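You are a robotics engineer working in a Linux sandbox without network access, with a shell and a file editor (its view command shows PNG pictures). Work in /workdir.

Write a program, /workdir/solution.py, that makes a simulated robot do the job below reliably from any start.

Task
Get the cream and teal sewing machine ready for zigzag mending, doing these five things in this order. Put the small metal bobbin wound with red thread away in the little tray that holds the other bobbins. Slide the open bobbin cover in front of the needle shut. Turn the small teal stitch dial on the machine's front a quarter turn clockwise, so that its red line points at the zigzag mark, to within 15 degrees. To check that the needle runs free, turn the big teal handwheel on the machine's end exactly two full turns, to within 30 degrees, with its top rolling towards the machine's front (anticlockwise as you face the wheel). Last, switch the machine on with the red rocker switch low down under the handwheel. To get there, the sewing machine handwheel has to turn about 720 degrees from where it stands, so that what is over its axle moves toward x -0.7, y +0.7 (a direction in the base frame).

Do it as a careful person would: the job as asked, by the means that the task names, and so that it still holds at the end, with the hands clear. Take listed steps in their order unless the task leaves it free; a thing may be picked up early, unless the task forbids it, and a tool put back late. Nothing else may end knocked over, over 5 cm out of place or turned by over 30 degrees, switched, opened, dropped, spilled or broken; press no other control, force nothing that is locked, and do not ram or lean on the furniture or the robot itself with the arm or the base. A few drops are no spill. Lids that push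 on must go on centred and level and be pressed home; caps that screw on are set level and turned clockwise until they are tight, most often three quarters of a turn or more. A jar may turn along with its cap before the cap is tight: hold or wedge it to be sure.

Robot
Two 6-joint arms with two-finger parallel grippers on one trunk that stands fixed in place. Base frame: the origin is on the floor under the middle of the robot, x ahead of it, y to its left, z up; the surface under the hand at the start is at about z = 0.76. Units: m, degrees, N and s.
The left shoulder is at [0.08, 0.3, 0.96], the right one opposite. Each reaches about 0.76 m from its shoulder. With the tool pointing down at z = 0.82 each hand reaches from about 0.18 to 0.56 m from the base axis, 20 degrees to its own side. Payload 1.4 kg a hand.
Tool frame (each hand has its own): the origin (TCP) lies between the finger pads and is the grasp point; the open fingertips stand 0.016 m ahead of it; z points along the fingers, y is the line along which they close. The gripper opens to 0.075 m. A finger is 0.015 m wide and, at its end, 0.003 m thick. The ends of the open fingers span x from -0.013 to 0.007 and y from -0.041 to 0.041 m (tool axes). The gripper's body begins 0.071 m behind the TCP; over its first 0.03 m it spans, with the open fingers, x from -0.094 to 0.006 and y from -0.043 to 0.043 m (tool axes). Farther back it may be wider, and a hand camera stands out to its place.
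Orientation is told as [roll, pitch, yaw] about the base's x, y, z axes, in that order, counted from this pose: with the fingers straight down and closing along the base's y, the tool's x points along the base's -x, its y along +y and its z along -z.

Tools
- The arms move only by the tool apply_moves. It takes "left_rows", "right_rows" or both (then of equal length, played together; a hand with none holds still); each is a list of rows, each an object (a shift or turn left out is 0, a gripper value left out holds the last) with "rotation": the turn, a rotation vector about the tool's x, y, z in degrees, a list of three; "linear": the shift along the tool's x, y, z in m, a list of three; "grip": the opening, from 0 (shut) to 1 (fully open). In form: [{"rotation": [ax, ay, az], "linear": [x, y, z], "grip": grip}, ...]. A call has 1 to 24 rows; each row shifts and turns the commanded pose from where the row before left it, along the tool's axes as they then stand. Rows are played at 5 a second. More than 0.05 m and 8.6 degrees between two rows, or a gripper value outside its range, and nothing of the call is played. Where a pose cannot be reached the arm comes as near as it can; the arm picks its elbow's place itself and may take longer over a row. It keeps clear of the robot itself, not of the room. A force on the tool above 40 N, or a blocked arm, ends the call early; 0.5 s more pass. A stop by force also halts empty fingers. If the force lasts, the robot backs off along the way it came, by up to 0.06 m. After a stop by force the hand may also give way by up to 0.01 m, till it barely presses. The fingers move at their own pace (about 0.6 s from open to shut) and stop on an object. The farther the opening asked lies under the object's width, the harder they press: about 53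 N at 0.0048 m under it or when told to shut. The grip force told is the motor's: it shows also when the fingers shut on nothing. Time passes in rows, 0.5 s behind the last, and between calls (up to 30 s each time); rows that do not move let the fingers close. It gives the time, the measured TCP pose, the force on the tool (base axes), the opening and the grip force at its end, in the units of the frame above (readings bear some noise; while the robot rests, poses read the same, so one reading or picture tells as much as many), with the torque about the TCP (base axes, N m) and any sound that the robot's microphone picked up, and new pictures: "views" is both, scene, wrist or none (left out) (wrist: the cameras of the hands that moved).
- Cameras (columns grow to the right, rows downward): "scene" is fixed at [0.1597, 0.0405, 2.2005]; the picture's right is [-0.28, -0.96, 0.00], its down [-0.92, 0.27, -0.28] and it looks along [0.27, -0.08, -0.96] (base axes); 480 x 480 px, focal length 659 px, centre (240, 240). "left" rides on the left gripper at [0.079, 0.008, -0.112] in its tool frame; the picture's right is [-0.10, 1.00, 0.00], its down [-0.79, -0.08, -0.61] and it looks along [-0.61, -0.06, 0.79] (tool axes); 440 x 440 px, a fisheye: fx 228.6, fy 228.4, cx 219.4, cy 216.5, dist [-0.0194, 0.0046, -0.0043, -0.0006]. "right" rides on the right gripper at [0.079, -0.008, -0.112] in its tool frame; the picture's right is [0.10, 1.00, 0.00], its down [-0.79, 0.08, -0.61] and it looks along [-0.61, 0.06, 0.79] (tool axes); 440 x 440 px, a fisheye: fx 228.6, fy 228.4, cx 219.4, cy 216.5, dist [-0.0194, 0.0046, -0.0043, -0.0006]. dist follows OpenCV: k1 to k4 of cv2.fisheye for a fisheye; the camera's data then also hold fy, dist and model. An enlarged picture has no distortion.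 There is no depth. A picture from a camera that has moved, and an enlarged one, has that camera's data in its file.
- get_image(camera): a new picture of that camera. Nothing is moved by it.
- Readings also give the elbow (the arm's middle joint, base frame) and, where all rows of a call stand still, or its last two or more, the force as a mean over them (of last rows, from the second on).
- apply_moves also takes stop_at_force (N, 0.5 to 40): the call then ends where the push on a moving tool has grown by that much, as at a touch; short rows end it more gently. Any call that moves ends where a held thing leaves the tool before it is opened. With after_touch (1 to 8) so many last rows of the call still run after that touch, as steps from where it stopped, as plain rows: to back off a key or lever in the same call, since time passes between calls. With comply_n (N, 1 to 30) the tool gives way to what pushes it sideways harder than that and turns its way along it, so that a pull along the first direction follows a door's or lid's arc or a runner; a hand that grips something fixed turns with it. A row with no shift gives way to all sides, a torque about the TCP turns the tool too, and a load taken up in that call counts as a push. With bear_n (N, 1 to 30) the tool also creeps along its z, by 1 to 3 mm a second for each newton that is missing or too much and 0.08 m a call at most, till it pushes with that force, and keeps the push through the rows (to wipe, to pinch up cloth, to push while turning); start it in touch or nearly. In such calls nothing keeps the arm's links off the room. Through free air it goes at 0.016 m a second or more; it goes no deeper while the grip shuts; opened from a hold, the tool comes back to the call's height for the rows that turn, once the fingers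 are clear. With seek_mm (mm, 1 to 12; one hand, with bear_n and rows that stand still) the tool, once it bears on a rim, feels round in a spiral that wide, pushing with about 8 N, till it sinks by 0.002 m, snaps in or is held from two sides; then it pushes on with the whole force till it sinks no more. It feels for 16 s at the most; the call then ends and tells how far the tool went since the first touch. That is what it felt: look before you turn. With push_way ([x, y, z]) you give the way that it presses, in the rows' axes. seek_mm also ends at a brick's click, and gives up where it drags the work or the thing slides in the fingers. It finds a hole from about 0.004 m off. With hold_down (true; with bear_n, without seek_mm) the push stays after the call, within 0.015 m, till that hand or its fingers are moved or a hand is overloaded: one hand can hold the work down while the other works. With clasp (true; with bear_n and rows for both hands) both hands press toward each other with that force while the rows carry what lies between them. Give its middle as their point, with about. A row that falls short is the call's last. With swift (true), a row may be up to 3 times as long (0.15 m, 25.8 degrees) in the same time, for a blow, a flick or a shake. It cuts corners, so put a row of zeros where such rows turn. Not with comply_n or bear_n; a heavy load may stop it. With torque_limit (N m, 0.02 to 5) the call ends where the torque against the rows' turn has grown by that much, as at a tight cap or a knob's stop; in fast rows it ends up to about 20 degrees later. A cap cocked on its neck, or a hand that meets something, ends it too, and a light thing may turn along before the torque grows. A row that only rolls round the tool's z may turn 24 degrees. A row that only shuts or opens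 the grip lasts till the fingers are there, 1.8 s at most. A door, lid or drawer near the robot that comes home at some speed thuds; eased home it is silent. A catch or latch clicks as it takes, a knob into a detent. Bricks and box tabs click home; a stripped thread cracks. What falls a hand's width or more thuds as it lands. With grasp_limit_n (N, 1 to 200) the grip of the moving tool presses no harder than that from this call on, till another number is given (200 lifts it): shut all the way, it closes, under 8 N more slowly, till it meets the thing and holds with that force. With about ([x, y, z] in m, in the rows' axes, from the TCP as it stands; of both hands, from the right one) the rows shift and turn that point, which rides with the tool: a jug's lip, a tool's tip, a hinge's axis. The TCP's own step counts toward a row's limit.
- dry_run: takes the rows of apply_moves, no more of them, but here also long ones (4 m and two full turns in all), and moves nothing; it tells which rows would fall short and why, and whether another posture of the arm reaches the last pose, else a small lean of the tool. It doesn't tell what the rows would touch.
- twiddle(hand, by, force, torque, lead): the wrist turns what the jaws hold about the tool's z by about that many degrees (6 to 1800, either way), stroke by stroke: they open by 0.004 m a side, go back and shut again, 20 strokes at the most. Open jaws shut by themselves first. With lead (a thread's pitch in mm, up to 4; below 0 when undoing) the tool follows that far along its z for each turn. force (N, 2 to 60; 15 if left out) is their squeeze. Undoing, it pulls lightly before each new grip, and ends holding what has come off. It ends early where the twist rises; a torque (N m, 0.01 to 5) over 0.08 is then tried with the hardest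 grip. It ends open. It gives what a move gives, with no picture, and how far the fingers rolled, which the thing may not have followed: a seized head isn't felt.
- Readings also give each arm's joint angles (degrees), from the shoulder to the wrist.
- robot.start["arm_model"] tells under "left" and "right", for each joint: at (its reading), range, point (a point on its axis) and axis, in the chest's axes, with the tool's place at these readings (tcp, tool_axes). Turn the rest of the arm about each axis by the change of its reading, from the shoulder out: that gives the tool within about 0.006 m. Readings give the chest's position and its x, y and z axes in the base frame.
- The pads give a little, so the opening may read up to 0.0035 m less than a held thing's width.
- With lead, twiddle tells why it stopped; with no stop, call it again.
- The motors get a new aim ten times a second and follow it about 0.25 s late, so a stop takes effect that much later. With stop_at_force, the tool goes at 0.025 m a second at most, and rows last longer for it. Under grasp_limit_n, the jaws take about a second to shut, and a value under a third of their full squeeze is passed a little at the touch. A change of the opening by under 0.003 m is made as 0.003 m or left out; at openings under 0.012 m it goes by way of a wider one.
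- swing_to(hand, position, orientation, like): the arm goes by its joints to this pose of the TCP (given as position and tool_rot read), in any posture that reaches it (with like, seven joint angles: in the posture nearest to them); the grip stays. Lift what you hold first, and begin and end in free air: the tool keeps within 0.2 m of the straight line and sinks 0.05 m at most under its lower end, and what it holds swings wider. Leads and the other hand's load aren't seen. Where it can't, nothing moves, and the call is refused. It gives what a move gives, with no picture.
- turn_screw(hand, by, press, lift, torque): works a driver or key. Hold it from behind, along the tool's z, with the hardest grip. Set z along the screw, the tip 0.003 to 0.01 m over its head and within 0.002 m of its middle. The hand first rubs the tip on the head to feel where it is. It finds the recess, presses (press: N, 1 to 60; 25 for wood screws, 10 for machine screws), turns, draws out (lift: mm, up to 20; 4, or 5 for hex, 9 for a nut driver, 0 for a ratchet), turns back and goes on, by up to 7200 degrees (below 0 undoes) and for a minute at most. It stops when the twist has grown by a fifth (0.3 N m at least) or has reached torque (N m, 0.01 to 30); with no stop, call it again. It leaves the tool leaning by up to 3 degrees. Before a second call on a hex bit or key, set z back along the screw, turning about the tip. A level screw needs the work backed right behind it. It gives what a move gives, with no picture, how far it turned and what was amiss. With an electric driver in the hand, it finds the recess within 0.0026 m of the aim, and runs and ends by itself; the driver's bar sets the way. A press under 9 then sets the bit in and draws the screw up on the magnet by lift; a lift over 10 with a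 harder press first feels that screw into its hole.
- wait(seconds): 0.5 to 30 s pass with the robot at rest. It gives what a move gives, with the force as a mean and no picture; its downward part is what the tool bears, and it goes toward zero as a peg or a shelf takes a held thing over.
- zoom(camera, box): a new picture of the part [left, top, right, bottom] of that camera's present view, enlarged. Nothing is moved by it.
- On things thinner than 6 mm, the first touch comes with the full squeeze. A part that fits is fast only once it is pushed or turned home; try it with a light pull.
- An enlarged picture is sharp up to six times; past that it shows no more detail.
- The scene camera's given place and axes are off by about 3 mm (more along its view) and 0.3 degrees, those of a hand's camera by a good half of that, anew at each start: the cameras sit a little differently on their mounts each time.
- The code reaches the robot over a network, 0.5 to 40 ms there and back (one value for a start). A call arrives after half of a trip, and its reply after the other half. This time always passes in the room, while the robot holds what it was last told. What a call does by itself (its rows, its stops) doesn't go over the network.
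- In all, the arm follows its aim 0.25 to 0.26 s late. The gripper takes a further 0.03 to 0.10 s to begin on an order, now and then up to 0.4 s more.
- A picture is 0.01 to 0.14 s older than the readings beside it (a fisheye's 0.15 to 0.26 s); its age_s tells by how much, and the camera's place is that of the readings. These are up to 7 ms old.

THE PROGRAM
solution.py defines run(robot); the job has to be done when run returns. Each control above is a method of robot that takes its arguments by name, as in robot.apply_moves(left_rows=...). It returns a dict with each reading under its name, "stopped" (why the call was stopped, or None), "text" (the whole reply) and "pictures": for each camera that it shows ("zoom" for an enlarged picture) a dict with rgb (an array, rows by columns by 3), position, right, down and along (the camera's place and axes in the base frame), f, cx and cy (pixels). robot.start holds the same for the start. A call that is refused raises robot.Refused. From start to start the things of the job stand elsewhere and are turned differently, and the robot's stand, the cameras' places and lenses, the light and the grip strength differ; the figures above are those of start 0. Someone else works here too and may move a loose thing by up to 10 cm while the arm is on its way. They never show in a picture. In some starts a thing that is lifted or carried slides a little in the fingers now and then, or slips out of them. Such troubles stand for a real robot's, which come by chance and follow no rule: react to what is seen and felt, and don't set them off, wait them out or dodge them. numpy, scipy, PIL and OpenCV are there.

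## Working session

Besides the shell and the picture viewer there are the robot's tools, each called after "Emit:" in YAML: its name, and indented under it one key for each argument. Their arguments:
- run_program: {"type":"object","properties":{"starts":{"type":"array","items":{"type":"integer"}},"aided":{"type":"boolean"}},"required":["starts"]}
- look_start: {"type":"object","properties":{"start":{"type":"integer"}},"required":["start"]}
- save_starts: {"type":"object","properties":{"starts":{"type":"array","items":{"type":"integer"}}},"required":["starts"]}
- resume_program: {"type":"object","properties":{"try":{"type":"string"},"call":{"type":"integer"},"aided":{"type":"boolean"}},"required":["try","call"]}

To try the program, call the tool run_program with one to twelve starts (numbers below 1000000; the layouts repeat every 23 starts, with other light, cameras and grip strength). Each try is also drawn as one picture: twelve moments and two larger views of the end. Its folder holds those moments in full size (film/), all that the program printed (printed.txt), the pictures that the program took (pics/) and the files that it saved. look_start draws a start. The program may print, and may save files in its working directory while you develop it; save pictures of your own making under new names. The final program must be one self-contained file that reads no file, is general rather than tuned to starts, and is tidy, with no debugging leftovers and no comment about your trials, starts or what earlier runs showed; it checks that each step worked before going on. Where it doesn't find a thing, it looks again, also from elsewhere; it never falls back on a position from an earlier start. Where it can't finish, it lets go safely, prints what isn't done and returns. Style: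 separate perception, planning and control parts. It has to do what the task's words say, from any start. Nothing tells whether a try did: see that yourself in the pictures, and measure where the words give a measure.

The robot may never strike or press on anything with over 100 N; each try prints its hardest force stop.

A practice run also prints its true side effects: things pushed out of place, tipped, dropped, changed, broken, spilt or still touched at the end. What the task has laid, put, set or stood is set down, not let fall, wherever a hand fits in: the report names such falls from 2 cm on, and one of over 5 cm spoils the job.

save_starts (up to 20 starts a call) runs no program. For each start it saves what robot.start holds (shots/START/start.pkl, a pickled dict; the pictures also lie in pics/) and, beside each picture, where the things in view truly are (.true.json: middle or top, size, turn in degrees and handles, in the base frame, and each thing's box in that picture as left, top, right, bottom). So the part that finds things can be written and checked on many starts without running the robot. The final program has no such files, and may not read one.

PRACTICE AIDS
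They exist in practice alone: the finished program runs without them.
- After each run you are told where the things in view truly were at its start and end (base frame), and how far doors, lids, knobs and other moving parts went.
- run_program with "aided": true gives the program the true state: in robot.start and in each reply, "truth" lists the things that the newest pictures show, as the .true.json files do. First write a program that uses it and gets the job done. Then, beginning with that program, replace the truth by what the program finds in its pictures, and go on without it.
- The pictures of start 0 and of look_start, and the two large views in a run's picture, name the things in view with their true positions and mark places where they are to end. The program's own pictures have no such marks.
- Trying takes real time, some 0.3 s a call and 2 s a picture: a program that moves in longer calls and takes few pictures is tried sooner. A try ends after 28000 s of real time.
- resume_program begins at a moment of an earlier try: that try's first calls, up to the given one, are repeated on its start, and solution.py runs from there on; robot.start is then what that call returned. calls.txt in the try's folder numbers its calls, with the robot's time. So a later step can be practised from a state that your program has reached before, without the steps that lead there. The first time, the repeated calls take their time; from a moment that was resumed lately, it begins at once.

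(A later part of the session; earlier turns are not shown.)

View /workdir/view/a.png

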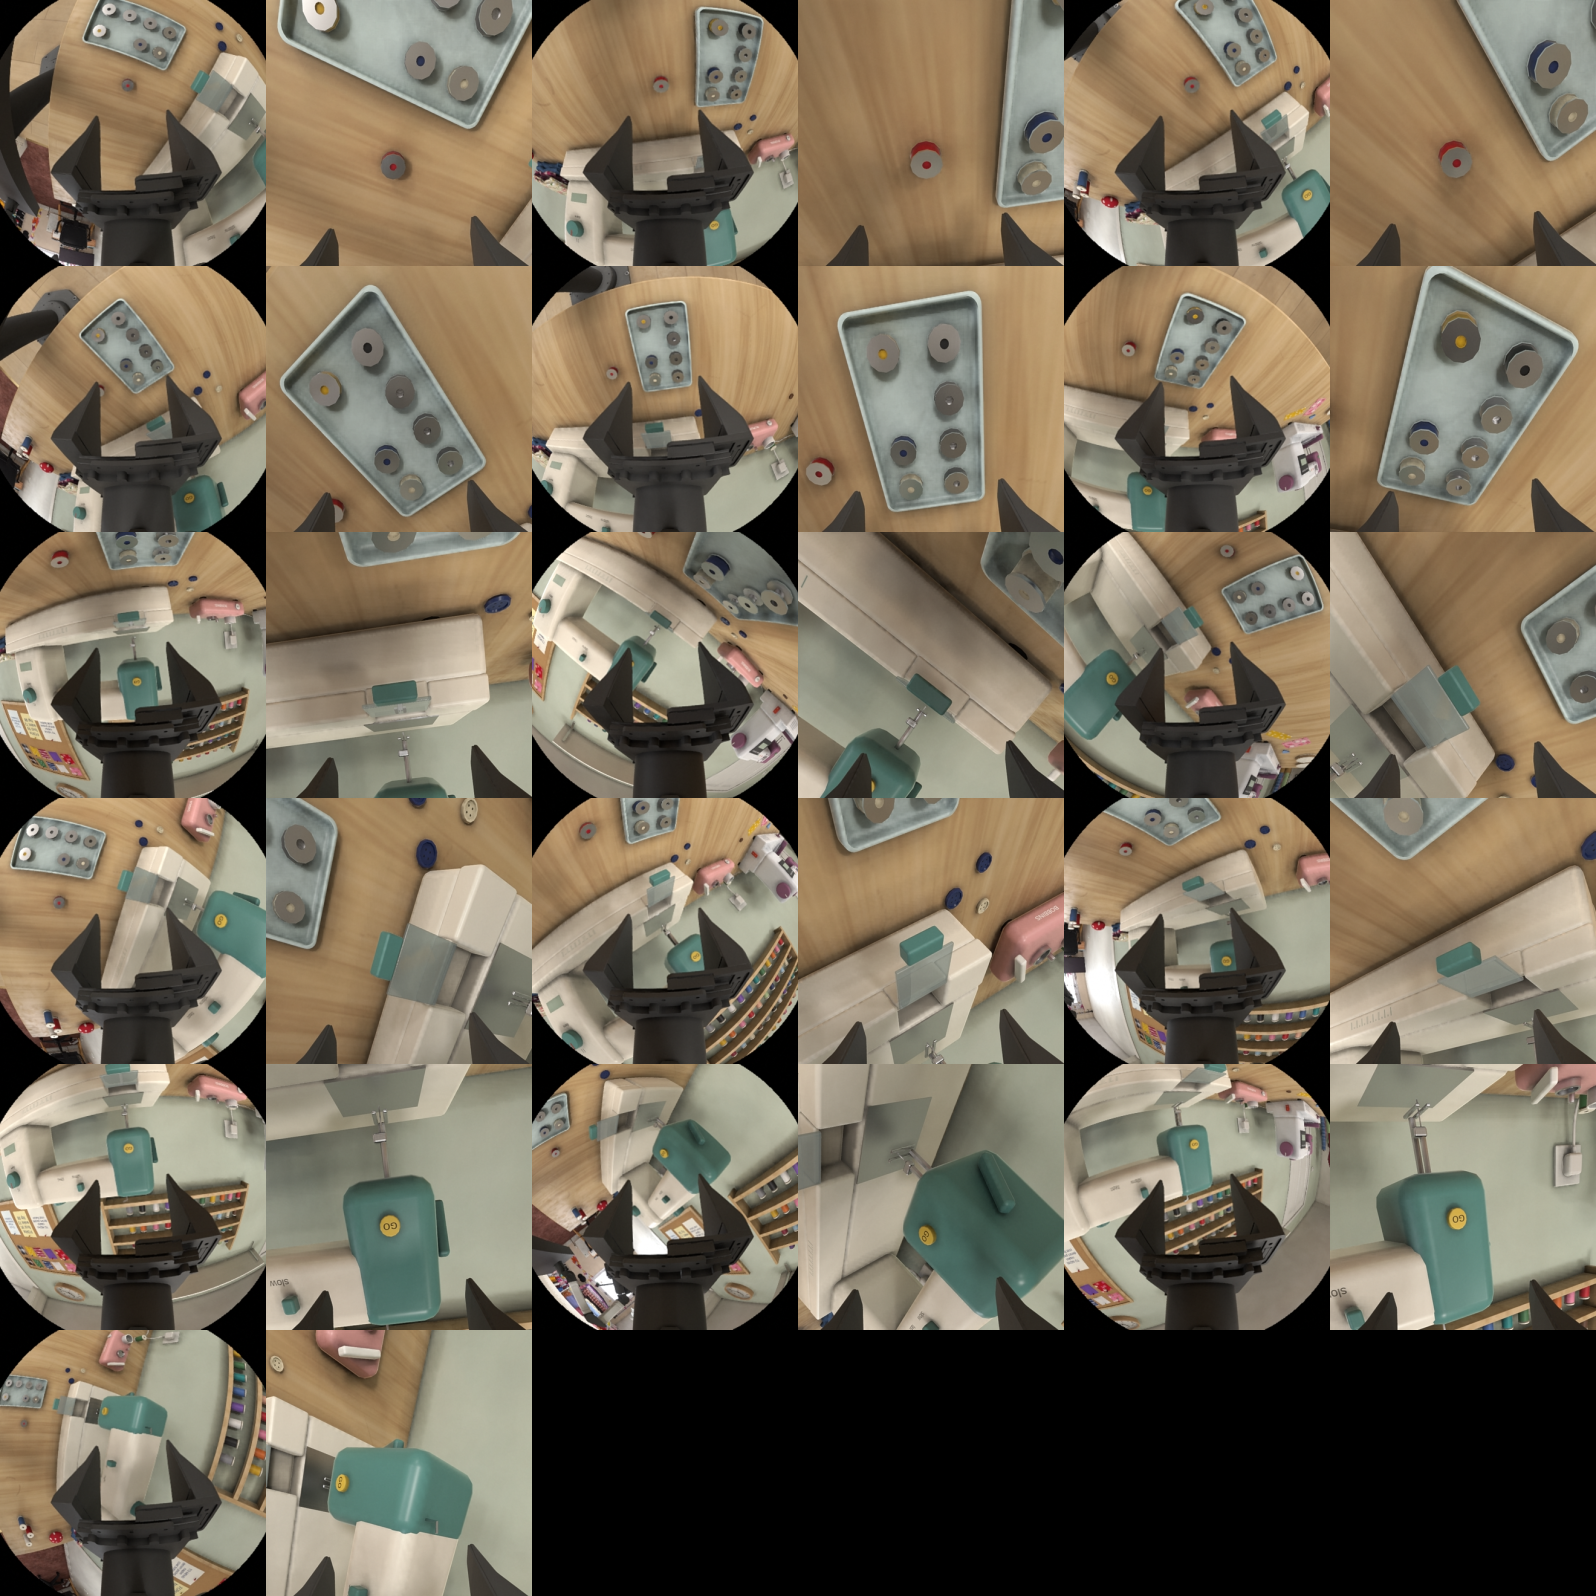

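```bash
cd /workdir; ls; ls src dev runs; wc -l src/*.py; cat src/a_geometry.py src/b_models.py
```

```text
dev
pics
runs
shots
solution.py
src
start0
view
dev:
ba.py
ba_finger.py
base.py
e1.py
e2.py
e3.py
errs.pkl
fake.py
kin0.py
load.py
mk.sh
params.json
r1.py
replay.py
sheet.py
t_bias.py
t_chain.py
t_clutter.py
t_hand.py
t_lag.py
t_ov.py
t_plan.py
t_reach.py
t_scene.py
t_show.py
t_sw.py
t_tab.py
t_tip.py
t_v.py
t_wheelreach.py
tabviews.pkl
tile.py
track0.py
views.py
x1.py
x2.py
x3.py
x4.py
x_common.py

runs:
003_start1
004_start2
005_start18
006_start21
006_start4
006_start9
007_start21
008_start21
009_start21
009_start9
010_start21
010_start9
011_start21
011_start9
012_start21
013_start1
013_start2
013_start4

src:
a_geometry.py
b_models.py
c_perception.py
d_planning.py
e_control.py
f_job.py
  110 src/a_geometry.py
  146 src/b_models.py
  429 src/c_perception.py
  251 src/d_planning.py
  212 src/e_control.py
   86 src/f_job.py
 1234 total
"""Gets the sewing machine ready for zigzag mending.

Parts: geometry and models, perception, planning, control, and the job itself.
Units are metres and degrees. The machine frame lies on the floor under the root of
the handwheel: x points from the machine's front to its back, y to the needle end.
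"""
import itertools
import math
from dataclasses import dataclass, field, replace

import cv2
import numpy as np
from scipy.spatial.transform import Rotation

# --------------------------------------------------------------------------------------
# Geometry
# --------------------------------------------------------------------------------------

X, Y, Z = np.eye(3)


def vec(*values):
    return np.array(values, float)


def norm(v):
    return float(np.linalg.norm(v))


def unit(v):
    return np.asarray(v, float) / norm(v)


def rot(rotvec):
    """The matrix of a rotation vector."""
    return cv2.Rodrigues(np.radians(np.asarray(rotvec, float)))[0]


def rotvec(matrix):
    return Rotation.from_matrix(matrix).as_rotvec(degrees=True)


def wrap(angle, period=360.0):
    return (angle + period / 2) % period - period / 2


class Pose:
    """A place and an orientation; `a @ b` chains two, `a(points)` maps points."""

    def __init__(self, p=(0, 0, 0), R=None):
        self.p = np.asarray(p, float)
        self.R = np.eye(3) if R is None else R

    def __matmul__(self, other):
        return Pose(self.R @ other.p + self.p, self.R @ other.R)

    def __call__(self, points):
        return np.asarray(points, float) @ self.R.T + self.p

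    @property
    def inverse(self):
        return Pose(-self.R.T @ self.p, self.R.T)

    @property
    def yaw(self):
        return math.degrees(math.atan2(self.R[1, 0], self.R[0, 0]))

    def shifted(self, shift):
        return Pose(self.p + shift, self.R)

    def nudged(self, twist):
        """Shifted by twist[:3] and turned about its own origin by twist[3:], in outer axes."""
        return Pose(self.p + twist[:3], rot(twist[3:]) @ self.R)

    def twist_to(self, other):
        return np.r_[other.p - self.p, rotvec(other.R @ self.R.T)]

    def turned_about(self, point, turn):
        R = rot(turn)
        return Pose(point + R @ (self.p - point), R @ self.R)


def flat_pose(x, y, yaw):
    return Pose((x, y, 0), rot(Z * yaw))


def rounded_box(low, high, radius=0.0):
    """Points whose convex hull is a box with rounded edges."""
    low, high = np.asarray(low, float) + radius, np.asarray(high, float) - radius
    octant = [unit(d) for d in itertools.product(range(3), repeat=3) if max(d) == 2]
    points = []
    for upper in itertools.product((False, True), repeat=3):
        corner, signs = np.where(upper, high, low), np.where(upper, 1, -1)
        points += [corner + radius * signs * d for d in octant] if radius else [corner]
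    return np.array(points)


def turned_shape(centre, axis, profile, sides=32):
    """Points on a body of revolution; the profile lists (distance along the axis, radius)."""
    u = X if abs(axis[0]) < 0.5 else Y
    angles = np.arange(sides)[:, None] * 2 * np.pi / sides
    ring = np.cos(angles) * u + np.sin(angles) * np.cross(axis, u)
    return np.vstack([np.asarray(centre) + along * axis + r * ring for along, r in profile])


def box_distance(points, low, high):
    """Signed distance of points from a box, negative inside."""
    out = np.maximum(np.asarray(low) - points, points - np.asarray(high))
    return np.linalg.norm(np.maximum(out, 0), axis=-1) + np.minimum(out.max(axis=-1), 0)

# --------------------------------------------------------------------------------------
# Models of the things of the job
# --------------------------------------------------------------------------------------

DESK = 0.76


def tint(rgb):
    """Green against red: teal is well above 0, cream near 0, wood below, red far below."""
    return (rgb[..., 1] - rgb[..., 0]) / (rgb[..., 1] + rgb[..., 0] + 10)


def darkness(rgb):
    return -np.log(np.maximum(rgb.max(axis=-1), 0) + 8)


@dataclass(eq=False)
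class Part:
    """A convex shape whose outline shows as a step of `contrast` in a colour cue."""
    name: str
    points: np.ndarray
    contrast: float
    inside: tuple = (-np.inf, np.inf)
    landmark: bool = False
    cue: object = tint


@dataclass(eq=False)
class Thing:
    """A rigid body; `slack` is how unsure its pose is along and about x, y and z."""
    parts: list
    pose: Pose = field(default_factory=Pose)
    slack: tuple = (0,) * 6
    blockers: tuple = ()


@dataclass(eq=False)
class Knob:
    """A round teal control that is to be turned about `axis`; its face bears a radial mark."""
    name: str
    face: np.ndarray
    inward: np.ndarray
    axis: np.ndarray
    height: float
    width: float
    mark_radii: tuple


TEAL, RED = (0.06, 1.0), (-1.0, -0.25)

WHEEL = Knob("wheel", vec(0, -0.022, 1.0), Y, -Y, 0.022, 0.071, (0.021, 0.029))
DIAL = Knob("dial", vec(-0.0897, 0.057, 0.96), X, X, 0.019, 0.037, (0.008, 0.014))
SWITCH_FACE = vec(-0.02, -0.0073, 0.805)
SWITCH_SIZE = (0.0172, 0.0288)
SWITCH_ROCK = 7.0
TAB_SHUT = vec(-0.110, 0.34, 0.834)
COVER_TRAVEL = 0.042
TRAY_HALF = vec(0.075, 0.045)
TRAY_INNER_HALF = vec(0.070, 0.040)
TRAY_FLOOR, TRAY_RIM = DESK + 0.004, DESK + 0.0125
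BOBBIN_RADIUS, BOBBIN_HEIGHT = 0.0104, 0.012

MACHINE_BOXES = {
    "bed": ((-0.095, 0.0, DESK), (0.095, 0.42, 0.838)),
    "pillar": ((-0.071, 0.0, 0.83), (0.071, 0.116, 1.052)),
    "arm": ((-0.056, 0.1, 0.97), (0.059, 0.305, 1.052)),
    "head": ((-0.061, 0.296, 0.91), (0.059, 0.39, 1.052)),
    "top": ((-0.068, 0.098, 1.0), (0.036, 0.33, 1.072)),
    "wheel": ((-0.033, -0.022, 0.967), (0.033, 0.0, 1.033)),
    "dial": ((-0.09, 0.039, 0.942), (-0.07, 0.075, 0.978)),
    "cover": ((-0.152, 0.318, 0.828), (-0.09, 0.362, 0.842)),
}


def make_machine():
    wheel = turned_shape((0, 0, 1.0), Y, [(-0.0012, 0.0356), (-0.0185, 0.0356), (-0.022, 0.032)])
    dial = turned_shape((0, 0.057, 0.96), X,
                        [(-0.0705, 0.0187), (-0.0874, 0.0187), (-0.0897, 0.0164)])
    ring = turned_shape((0.0147, 0.119, 0), Z, [(1.0503, 0.0205), (1.071, 0.0205)])
    button = turned_shape((0, 0.338, 0.95), X, [(-0.056, 0.0085), (-0.0606, 0.0085)])
    head = rounded_box((-0.056, 0.2956, 0.9107), (0.059, 0.381, 1.0516), 0.0198)
    slider = rounded_box((-0.0673, 0.226, 1.0038), (-0.055, 0.238, 1.0182), 0.0015)
    display = rounded_box((-0.0709, 0.0322, 0.8742), (-0.0708, 0.082, 0.8962))
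    blockers = [(np.add(low, 0.004), np.subtract(high, 0.004))
                for low, high in (MACHINE_BOXES[name] for name in ("bed", "pillar", "arm"))]
    return Thing([Part("wheel", wheel, 0.17, TEAL, True), Part("dial", dial, 0.17, TEAL, True),
                  Part("head", head, 0.17, TEAL, True), Part("ring", ring, 0.17, TEAL),
                  Part("slider", slider, 0.17), Part("button", button, -0.25),
                  Part("display", display, 0.06), *make_switch(0).parts], blockers=tuple(blockers))


def make_cover(opening):
    tab = rounded_box(TAB_SHUT + (0, -0.015, -0.006), TAB_SHUT + (0.0133, 0.015, 0.006), 0.002)
    return Thing([Part("tab", tab, 0.17, TEAL, True)], Pose(-X * opening))


def make_switch(rock):
    """The rocker; its top stands out when `rock` is positive, which is off."""
    width, height = np.divide(SWITCH_SIZE, 2)
    face = rounded_box((-width, 0, -height), (width, 0.004, height), 0.0015) @ rot(X * rock).T
    root = rounded_box((-width, 0, -height), (width, 0.004, height), 0.0015) * (1, 0, 1)
    points = np.vstack([face, root - Y * SWITCH_FACE[1]])
    return Thing([Part("switch", points + SWITCH_FACE, -0.4, RED, True)])


def make_tray(pose):
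    corner, points = 0.0086, []
    for z, inset in ((TRAY_RIM, 0.0015), (TRAY_RIM - 0.0015, 0), (DESK + 0.0005, 0.0021)):
        for signs in itertools.product((-1, 1), repeat=2):
            for a in np.linspace(0, np.pi / 2, 5):
                edge = TRAY_HALF + 0.0002 - corner + (corner - inset) * vec(np.cos(a), np.sin(a))
                points.append([*(edge * signs), z])
    return Thing([Part("tray", np.array(points), 0.14, (-0.07, 0.2), True)], pose)


def make_bobbin(pose):
    """The red bobbin; its pose is that of its middle, with z along its axle."""
    top = BOBBIN_HEIGHT / 2

    def disc(*profile):
        return turned_shape((0, 0, 0), Z, profile, 16)

    return Thing([Part("flange", disc((top, BOBBIN_RADIUS)), 0.1, (-0.22, 0.1)),
                  Part("thread", disc((0.0007 - top, 0.0098), (top - 0.001, 0.0098)), -0.3, RED),
                  Part("hole", disc((top, 0.003)), -0.25)], pose)


def finger_points(gap, side):
    """The last three centimetres of one finger, in tool axes."""
    profile = [(0.0041, 0.016, 0.0025), (0.0067, 0.0134, 0.0025), (-0.0058, 0.016, 0.0025),
               (0.0044, -0.014, 0.0094), (-0.031, -0.014, 0.0094)]
    return np.array([(x, side * (gap / 2 + y), z)
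                     for x, z, thickness in profile for y in (0.0003, thickness)])


def hand_hulls(gap):
    """Convex shapes that together cover the hand, in tool axes."""
    profile = [(-0.009, 0.0165, 0.004), (0.007, 0.0165, 0.004),
               (0.007, -0.06, 0.022), (-0.08, -0.06, 0.022)]
    fingers = [np.array([(x, side * (gap / 2 + y), z) for x, z, thickness in profile
                         for y in (0, thickness)]) for side in (-1, 1)]
    half = max(0.043, gap / 2 + 0.024)
    return fingers + [rounded_box((-0.094, -half, -0.095), (0.008, half, -0.06)),
                      rounded_box((-0.075, -0.032, -0.2), (-0.012, 0.032, -0.09))]
```

```bash
cd /workdir; cat src/c_perception.py
```

```text
# --------------------------------------------------------------------------------------
# Perception
# --------------------------------------------------------------------------------------

class Picture:
    """A picture with its lens. `mount` is the camera's pose on whatever carries it."""

    def __init__(self, data, carrier=None, grain=1.0):
        self.grain = grain
        self.rgb = np.asarray(data["rgb"], np.float32)
        self.size = self.rgb.shape[0]
        axes = np.array([data["right"], data["down"], data["along"]]).T
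        pose = Pose(data["position"], Rotation.from_matrix(axes).as_matrix())
        self.mount = pose if carrier is None else carrier.inverse @ pose
        self.focal = vec(data["f"], data.get("fy", data["f"]))
        self.centre = vec(data["cx"], data["cy"])
        self.dist = data["dist"] if data.get("model") == "fisheye" else None
        self.free = np.zeros((self.size, self.size), np.uint8)
        self.free[3:-3, 3:-3] = 1
        if self.dist is not None:
            rows, columns = np.indices(self.free.shape)
            self.free[np.hypot(columns - self.centre[0], rows - self.centre[1])
                      > 1.01 * self.focal[0]] = 0

    def _bend(self, angle):
        return angle * (1 + sum(k * angle ** (2 * i + 2) for i, k in enumerate(self.dist)))

    def project(self, points):
        """Pixels of points given in the camera's axes."""
        if self.dist is None:
            return self.centre + self.focal * points[..., :2] / np.maximum(points[..., 2:], 1e-3)
        radius = np.linalg.norm(points[..., :2], axis=-1, keepdims=True) + 1e-12
        angle = np.minimum(np.arctan2(radius, points[..., 2:]), 1.5)
        return self.centre + self.focal * points[..., :2] / radius * self._bend(angle)

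    def ray(self, pixel):
        plane = (pixel - self.centre) / self.focal
        if self.dist is None:
            return unit([*plane, 1])
        angles = np.linspace(0, 1.4, 200)
        angle = np.interp(norm(plane), self._bend(angles), angles)
        return vec(*(plane / (norm(plane) + 1e-12) * math.sin(angle)), math.cos(angle))

    def sample(self, pixels, image=None):
        grid = (np.clip(pixels, -9, self.size + 9) - 0.5).astype(np.float32)
        return cv2.remap(self.rgb if image is None else image, grid[..., 0], grid[..., 1],
                         cv2.INTER_LINEAR, borderMode=cv2.BORDER_REPLICATE)

    def shows(self, pixels):
        index = np.clip(pixels, 0, self.size - 1).astype(int)
        return self.free[index[..., 1], index[..., 0]] > 0

    def hide_hand(self, gap):
        """Marks the pixels that the camera's own hand covers."""
        covered = np.zeros_like(self.free)
        share = np.linspace(0, 1, 6)[:, None, None, None]
        for hull in hand_hulls(gap):
            points = (hull[:, None] * share + hull[None] * (1 - share)).reshape(-1, 3)
            points = self.mount.inverse(points)
            pixels = np.clip(self.project(points[points[:, 2] > 0.005]), -3000, 3000)
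            cv2.fillConvexPoly(covered, cv2.convexHull(pixels.astype(np.int32)), 1)
        self.free[cv2.dilate(covered, np.ones((5, 5), np.uint8)) > 0] = 0

    def colours_at(self, carrier, points):
        """Colours of a 2-D array of points, and which of them are in view."""
        pixels = self.project((carrier @ self.mount).inverse(points))
        return self.sample(pixels), self.shows(pixels)

    def box_round(self, carrier, point, half):
        """A square of the picture round a point, for enlarging."""
        pixel = self.project((carrier @ self.mount).inverse(point))
        left, top = (np.clip(pixel, half, self.size - half) - half).astype(int).tolist()
        return [left, top, left + 2 * half, top + 2 * half]


def level_grid(low, high, z, step):
    """Points on a level plane, indexed by x and y."""
    x, y = np.meshgrid(*(np.arange(a, b, step) for a, b in zip(low, high)), indexing="ij")
    return np.dstack([x, y, np.full_like(x, z)])


def outline(points, picture, spacing, most=48):
    """Samples on the outline of a convex shape: their places, pixels and outward normals."""
    towards = unit(points.mean(axis=0))
    depth = points @ towards
    if depth.min() < 0.01 or towards[2] < 0.2:
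        return None
    across = unit(np.cross(towards, Y if abs(towards[1]) < 0.9 else X))
    plane = np.c_[points @ across, points @ np.cross(towards, across)] / depth[:, None]
    start = points[cv2.convexHull((plane * 1000).astype(np.float32), returnPoints=False)[:, 0]]
    side = np.roll(start, -1, axis=0) - start
    corners = picture.project(start)
    lengths = np.linalg.norm(np.roll(corners, -1, axis=0) - corners, axis=1)
    run = np.r_[0, np.cumsum(lengths)]
    count = int(min(most, run[-1] / spacing))
    if count < 6:
        return None
    at = (np.arange(count) + 0.5) * run[-1] / count
    k = np.searchsorted(run, at) - 1
    places = start[k] + side[k] * ((at - run[k]) / lengths[k])[:, None]
    pixels = picture.project(places)
    tangents = picture.project(places + 0.01 * side[k]) - pixels
    normals = tangents[:, ::-1] * (1, -1) / (np.linalg.norm(tangents, axis=1)[:, None] + 1e-12)
    return places, pixels, normals * np.sign(np.sum((pixels - corners.mean(axis=0)) * normals))


def blocked(points, eye, boxes):
    """Which points a box hides from the eye."""
    hidden = np.zeros(len(points), bool)
    way = eye - points
    way[np.abs(way) < 1e-9] = 1e-9
    for low, high in boxes:
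        a, b = (low - points) / way, (high - points) / way
        enter, leave = np.minimum(a, b).max(axis=1), np.maximum(a, b).min(axis=1)
        hidden |= np.maximum(enter, 0) < np.minimum(leave, 1)
    return hidden


def edge_strength(part, inner, outer):
    """How well cue values on both sides of an edge match the part, about 0 to 1."""
    return (inner - outer) / part.contrast * ((inner > part.inside[0]) & (inner < part.inside[1]))


def find_edges(picture, part, pixels, normals, reach):
    """Offsets along the normals to the part's edge, and where one was found."""
    step, blur, width = picture.grain / 2, 2, 6
    half = int(reach / step) + width + 1
    offsets = np.arange(-half, half + 1) * step
    lines = pixels[:, None] + normals[:, None] * offsets[:, None]
    beside = (normals[:, ::-1] * (1, -1))[:, None]
    colours = sum(picture.sample(lines + beside * k) for k in (-1, 0, 1)) / 3
    sums = np.c_[np.zeros(len(pixels)), np.cumsum(part.cue(colours), axis=1)]
    k = np.arange(width, 2 * half - width + 1)
    strength = edge_strength(part, (sums[:, k - blur + 1] - sums[:, k - width]) / (width - blur + 1),
                             (sums[:, k + width + 1] - sums[:, k + blur]) / (width - blur + 1))
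    merit = np.minimum(strength, 1) + 0.15 * np.clip(strength, 0, 3)
    best = np.argmax(merit - 0.3 * (offsets[k] / reach) ** 2, axis=1)
    rows = np.arange(len(pixels))
    window = colours[rows[:, None], k[best][:, None] + np.arange(-width, width + 1)]
    inner, outer = window[:, :2].mean(axis=1), window[:, -2:].mean(axis=1)
    span = (inner - outer)[:, None]
    share = np.sum((window - outer[:, None]) * span, axis=-1) / (np.sum(span ** 2, axis=-1) + 1e-6)
    fine = (np.clip(share, 0, 1).sum(axis=1) - width - 0.5) * step
    return offsets[k[best]] + fine, strength[rows, best] > 0.45


@dataclass
class Match:
    """Outline points of a part, in its thing's frame, and where a picture shows them."""
    picture: Picture
    thing: Thing
    part: Part
    points: np.ndarray
    pixels: np.ndarray
    normals: np.ndarray
    weights: np.ndarray
    sought: int = 0


class Fit:
    """Moves a camera's carrier and some things, within their slack, until outlines match."""

    def __init__(self, pictures, carrier, things):
        self.pictures, self.carrier, self.things = pictures, carrier, things
        self.bodies = [carrier] + things
        slack = np.concatenate([body.slack for body in self.bodies]).astype(float)
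        self.spread = np.diag(slack)[:, slack > 0]
        self.state = np.zeros(self.spread.shape[1])
        self.covariance = np.eye(len(self.state))
        self.matches = []

    def poses(self, state=None):
        twists = (self.spread @ (self.state if state is None else state)).reshape(-1, 6)
        return {body: body.pose.nudged(twist) if twist.any() else body.pose
                for body, twist in zip(self.bodies, twists)}

    def pose(self, body):
        return self.poses()[body]

    def _outlines(self, picture, spacing=3.0):
        poses = self.poses()
        camera = poses[self.carrier] @ picture.mount
        for thing in self.things:
            to_camera = camera.inverse @ poses[thing]
            for part in thing.parts:
                found = outline(to_camera(part.points), picture, spacing)
                if found is None:
                    continue
                places, pixels, normals = found
                seen = picture.shows(pixels)
                for other in self.things:
                    if other.blockers:
                        eye = poses[other].inverse @ camera
                        seen &= ~blocked(eye(places), eye.p, other.blockers)
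                if seen.sum() >= 5:
                    blur = picture.focal[0] * 0.0003 / np.linalg.norm(places[seen], axis=1)
                    yield Match(picture, thing, part, to_camera.inverse(places[seen]), pixels[seen],
                                normals[seen], 1 / np.hypot(0.3, blur), int(seen.sum()))

    def _landmarks(self, reach):
        """Matches that slide whole landmark outlines over the first picture."""
        picture, groups = self.pictures[0], []
        cue = cv2.GaussianBlur(tint(picture.rgb), (0, 0), 0.8)
        shifts = np.mgrid[-reach:reach + 1, -reach:reach + 1].reshape(2, -1).T
        for m in self._outlines(picture):
            if not m.part.landmark:
                continue
            moved = m.pixels + shifts[:, None]
            strength = edge_strength(m.part, picture.sample(moved - 2.5 * m.normals, cue),
                                     picture.sample(moved + 2.5 * m.normals, cue))
            score = np.clip(strength, -1, 1).mean(axis=1)
            best = np.argmax(score - 0.05 * np.sum(shifts ** 2, axis=1) / reach ** 2)
            if score[best] > 0.3:
                count = len(m.pixels)
                groups.append([replace(m, pixels=moved[best], normals=np.tile(axis, (count, 1)),
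                                       weights=np.full(count, 0.5 / math.sqrt(count)))
                               for axis in np.eye(2)])
        return groups

    def _measure(self, reach):
        self.matches = []
        for picture in self.pictures:
            scale = picture.focal[0] / self.pictures[0].focal[0]
            for m in self._outlines(picture):
                offset, found = find_edges(picture, m.part, m.pixels, m.normals, reach * scale)
                pixels = m.pixels + m.normals * offset[:, None]
                self.matches.append(replace(
                    m, points=m.points[found], pixels=pixels[found], normals=m.normals[found],
                    weights=m.weights[found] / max(1.0, reach / 2)))

    def _misses(self, state):
        poses, misses = self.poses(state), [np.zeros(0)]
        for m in self.matches:
            to_camera = (poses[self.carrier] @ m.picture.mount).inverse @ poses[m.thing]
            gap = m.picture.project(to_camera(m.points)) - m.pixels
            misses.append(np.sum(gap * m.normals, axis=1) * m.weights)
        return misses

    def _solve(self):
        identity = np.eye(len(self.state))
        for tolerance in (6.0, 3.0, 1.5)[:3 * len(identity)]:
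            miss = np.concatenate(self._misses(self.state))
            slope = np.array([np.concatenate(self._misses(self.state + 1e-3 * e)) - miss
                              for e in identity]) / 1e-3
            trust = 1 / (1 + (miss / tolerance) ** 2)
            self.covariance = np.linalg.inv((slope * trust) @ slope.T + identity)
            self.state = self.state - self.covariance @ (slope @ (trust * miss) + self.state)

    def refine(self, reaches=(5, 3, 2)):
        for reach in reaches:
            self._measure(reach)
            self._solve()
        return self

    def search(self, reach):
        """Fits from afar: each landmark in turn leads, and the best outcome is kept."""
        first, outcomes = self.state, []
        for lead in [[]] + self._landmarks(reach):
            self.state, self.matches = first, lead
            self._solve()
            self.matches = sum(self._landmarks(8), lead)
            self._solve()
            self.refine((5, 3))
            outcomes.append((self.merit(), self.state))
        self.state = max(outcomes, key=lambda outcome: outcome[0])[1]
        return self.refine((3, 2))

    def merit(self):
        miss = np.concatenate(self._misses(self.state))
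        return float(np.sum(np.exp(-miss ** 2 / 4)) - 0.5 * self.state @ self.state)

    def support(self, *names):
        """How many outline points of the named parts match, and their share of those in view."""
        counts = [(np.sum(np.abs(miss) < 2.5), m.sought)
                  for m, miss in zip(self.matches, self._misses(self.state)[1:])
                  if m.part.name in names]
        matched, sought = np.sum([(0, 0)] + counts, axis=0)
        return int(matched), matched / max(sought, 1)

    def sees(self, *names, count=12, share=0.45):
        matched, matched_share = self.support(*names)
        return matched >= count and matched_share >= share


def calibrate_mount(picture, gap):
    """The hand camera's true place on the hand, from where it sees the open fingertips."""
    fingers = Thing([Part("finger", finger_points(gap, side), 0.5, cue=darkness)
                     for side in (-1, 1)],
                    blockers=((vec(-0.1, -0.1, -0.02), vec(0.1, 0.1, -0.004)),))
    given, picture.mount = picture.mount, Pose()
    camera = Thing([], given, (0.0015,) * 3 + (0.15,) * 3)
    fit = FingerFit([picture], camera, [replace(fingers, blockers=())]).refine((7, 5, 3, 2))
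    picture.mount = given
    return fit.pose(camera), fit.support("finger")[1]


class FingerFit(Fit):
    """A fit that keeps to the fingers' ends, where their outline is that of the model."""

    def _outlines(self, picture, spacing=1.5):
        for m in super()._outlines(picture, spacing):
            end = (m.points[:, 2] > -0.004) & (m.points[:, 0] > -0.02)
            yield replace(m, points=m.points[end], pixels=m.pixels[end], normals=m.normals[end],
                          weights=m.weights[end], sought=int(end.sum()))


def guess_machine(picture):
    """The machine's rough pose in the base frame, from the teal head and ring on its top."""
    step = 0.006
    grid = level_grid((0.0, -0.9), (1.3, 0.9), 1.055, step)
    colours, seen = picture.colours_at(Pose(), grid)
    teal = ((tint(colours) > 0.1) & seen).astype(np.float32)
    cream = ((np.abs(tint(colours) + 0.04) < 0.07) & (colours.min(axis=-1) > 70) & seen)
    layers = [cv2.GaussianBlur(layer.astype(np.float32), (0, 0), 1.0) for layer in (teal, cream)]
    probes = [(0, x, y, 1) for x in (-0.035, 0.035) for y in (0.32, 0.355)]
    probes += [(0, 0.0147, 0.119, 4)]
    probes += [(1, x, y, 0.5) for x in (-0.03, 0.03) for y in (0.04, 0.07, 0.17, 0.23, 0.285)]
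    best = (-1.0, None)
    for yaw in range(-180, 180, 3):
        score = 0
        for layer, x, y, weight in probes:
            dx, dy, _ = rot(Z * yaw) @ (x, y - 0.2, 0) / step
            score += weight * cv2.warpAffine(layers[layer], np.float32([[1, 0, -dy], [0, 1, -dx]]),
                                             teal.shape[::-1])
        peak = np.unravel_index(np.argmax(score), score.shape)
        if score[peak] > best[0]:
            best = (score[peak], flat_pose(*grid[peak][:2], yaw) @ Pose(-0.2 * Y))
    return best[1]


def locate_machine(pictures, guess):
    """The machine's pose in the base frame, or None if the pictures don't bear it out."""
    machine = replace(make_machine(), pose=guess, slack=(0.02, 0.02, 0, 0, 0, 4))
    fit = Fit(pictures, Thing([], slack=(0, 0, 0.004, 0, 0, 0)), [machine]).search(10)
    good = fit.sees("head", "ring", count=30) and fit.sees("wheel", "dial", "slider", share=0.3)
    return fit.pose(machine) if good else None


def guess_trays(picture, carrier):
    """Likely poses of the tray on the desk in front of the machine, the best first."""
    step = 0.003
    grid = level_grid((-0.6, -0.35), (-0.04, 0.85), TRAY_RIM - 0.003, step)
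    colours, seen = picture.colours_at(carrier, grid)
    bluish = np.clip((tint(colours) + 0.07) / 0.07, 0, 1) * (colours.min(axis=-1) > 45)
    bluish = np.where(seen, bluish * (tint(colours) < 0.18), 0.3).astype(np.float32)
    patch = level_grid((-0.105, -0.105), (0.106, 0.106), 0, step)
    guesses = []
    for yaw in range(-90, 90, 6):
        beyond = np.max(np.abs(patch @ rot(Z * yaw))[..., :2] - TRAY_HALF, axis=-1)
        inner, outer = (beyond < 0) & (beyond > -0.012), (beyond > 0.003) & (beyond < 0.015)
        kernel = (inner / inner.sum() + (beyond < 0) / np.sum(beyond < 0)) / 2 - outer / outer.sum()
        score = cv2.filter2D(bluish, -1, kernel.astype(np.float32))
        peak = np.unravel_index(np.argmax(score), score.shape)
        guesses.append((score[peak], flat_pose(*grid[peak][:2], yaw)))
    distinct = []
    for score, pose in sorted(guesses, key=lambda guess: -guess[0]):
        if score > 0.3 and all(norm(pose.p - other.p) > 0.04 for other in distinct):
            distinct.append(pose)
    return distinct[:3]


def locate_tray(pictures, carrier):
    """The tray's pose, or None."""
    for guess in guess_trays(pictures[0], carrier):
        tray = replace(make_tray(guess), slack=(0.01, 0.01, 0, 0, 0, 6))
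        fit = Fit(pictures, Thing([], carrier, (0, 0, 0.006, 0, 0, 0)), [tray]).refine((6, 4, 3, 2))
        if fit.sees("tray", count=24, share=0.6):
            return fit.pose(tray)
    return None


def bobbins_in_tray(picture, carrier, tray):
    """Middles of the bobbins in the tray, in the tray's frame, from their round tops."""
    step = 0.0005
    grid = level_grid(-TRAY_HALF, TRAY_HALF, TRAY_FLOOR + BOBBIN_HEIGHT, step)
    image = cv2.GaussianBlur(picture.colours_at(carrier, tray(grid))[0], (0, 0), 1.0)
    image = image / np.median(image)

    def ring(radius):
        shifts = turned_shape((0, 0, 0), Z, [(0, radius / step)], 24)
        return np.array([cv2.warpAffine(image, np.float32([[1, 0, -y], [0, 1, -x]]),
                                        image.shape[1::-1]) for x, y, _ in shifts])

    inner, outer = ring(BOBBIN_RADIUS - 0.002), ring(BOBBIN_RADIUS + 0.0015)
    top = inner.mean(axis=0)
    score = (np.minimum(np.linalg.norm(outer - top, axis=-1) / 0.3, 1).mean(axis=0)
             - np.minimum(np.linalg.norm(inner - top, axis=-1) / 0.3, 1).mean(axis=0))
    score[np.any(np.abs(grid[..., :2]) > TRAY_INNER_HALF - 0.008, axis=-1)] = 0
    middles = []
    while score.max() > 0.3:
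        middles.append(grid[np.unravel_index(np.argmax(score), score.shape)][:2])
        score[np.linalg.norm(grid[..., :2] - middles[-1], axis=-1) < 1.8 * BOBBIN_RADIUS] = 0
    return np.reshape(middles, (-1, 2))


def red_spots(picture, carrier, height):
    """Places, at a height, of red patches small enough to belong to the bobbin."""
    camera = carrier @ picture.mount
    red = (tint(cv2.GaussianBlur(picture.rgb, (0, 0), 0.7)) < -0.3) & (picture.free > 0)
    count, _, stats, middles = cv2.connectedComponentsWithStats(red.astype(np.uint8))
    for k in range(1, count):
        ray = camera.R @ picture.ray(middles[k] + 0.5)
        if ray[2] > -0.15:
            continue
        distance = (height - camera.p[2]) / ray[2]
        scale = distance / picture.focal[0]
        if stats[k, 4] * scale ** 2 > 6e-6 and max(stats[k, 2:4]) * scale < 0.034:
            yield camera.p + distance * ray, stats[k, 4] * scale ** 2




def mark_angle(picture, carrier, knob):
    """How far a knob's mark is turned from the top, or None if it is hidden."""
    angles = np.arange(360)
    spokes = np.array([rot(knob.axis * angle) @ Z for angle in angles])
    points = knob.face + np.linspace(*knob.mark_radii, 6)[:, None, None] * spokes
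    colours, seen = picture.colours_at(carrier, points)
    cue = tint(colours)
    teal = np.median(cue[seen]) if seen.mean() > 0.4 else 0
    if teal < TEAL[0]:
        return None
    pale = np.median(np.where(seen & (colours.max(axis=-1) > 60), 1 - cue / teal, 0), axis=0)
    peak = np.argmax(pale)
    offsets = wrap(angles - peak)
    marked = pale > 0.5 * pale[peak]
    if pale[peak] < 0.45 or np.any(marked & (np.abs(offsets) > 30)):
        return None
    return float(wrap(peak + np.average(offsets[marked], weights=pale[marked])))
```

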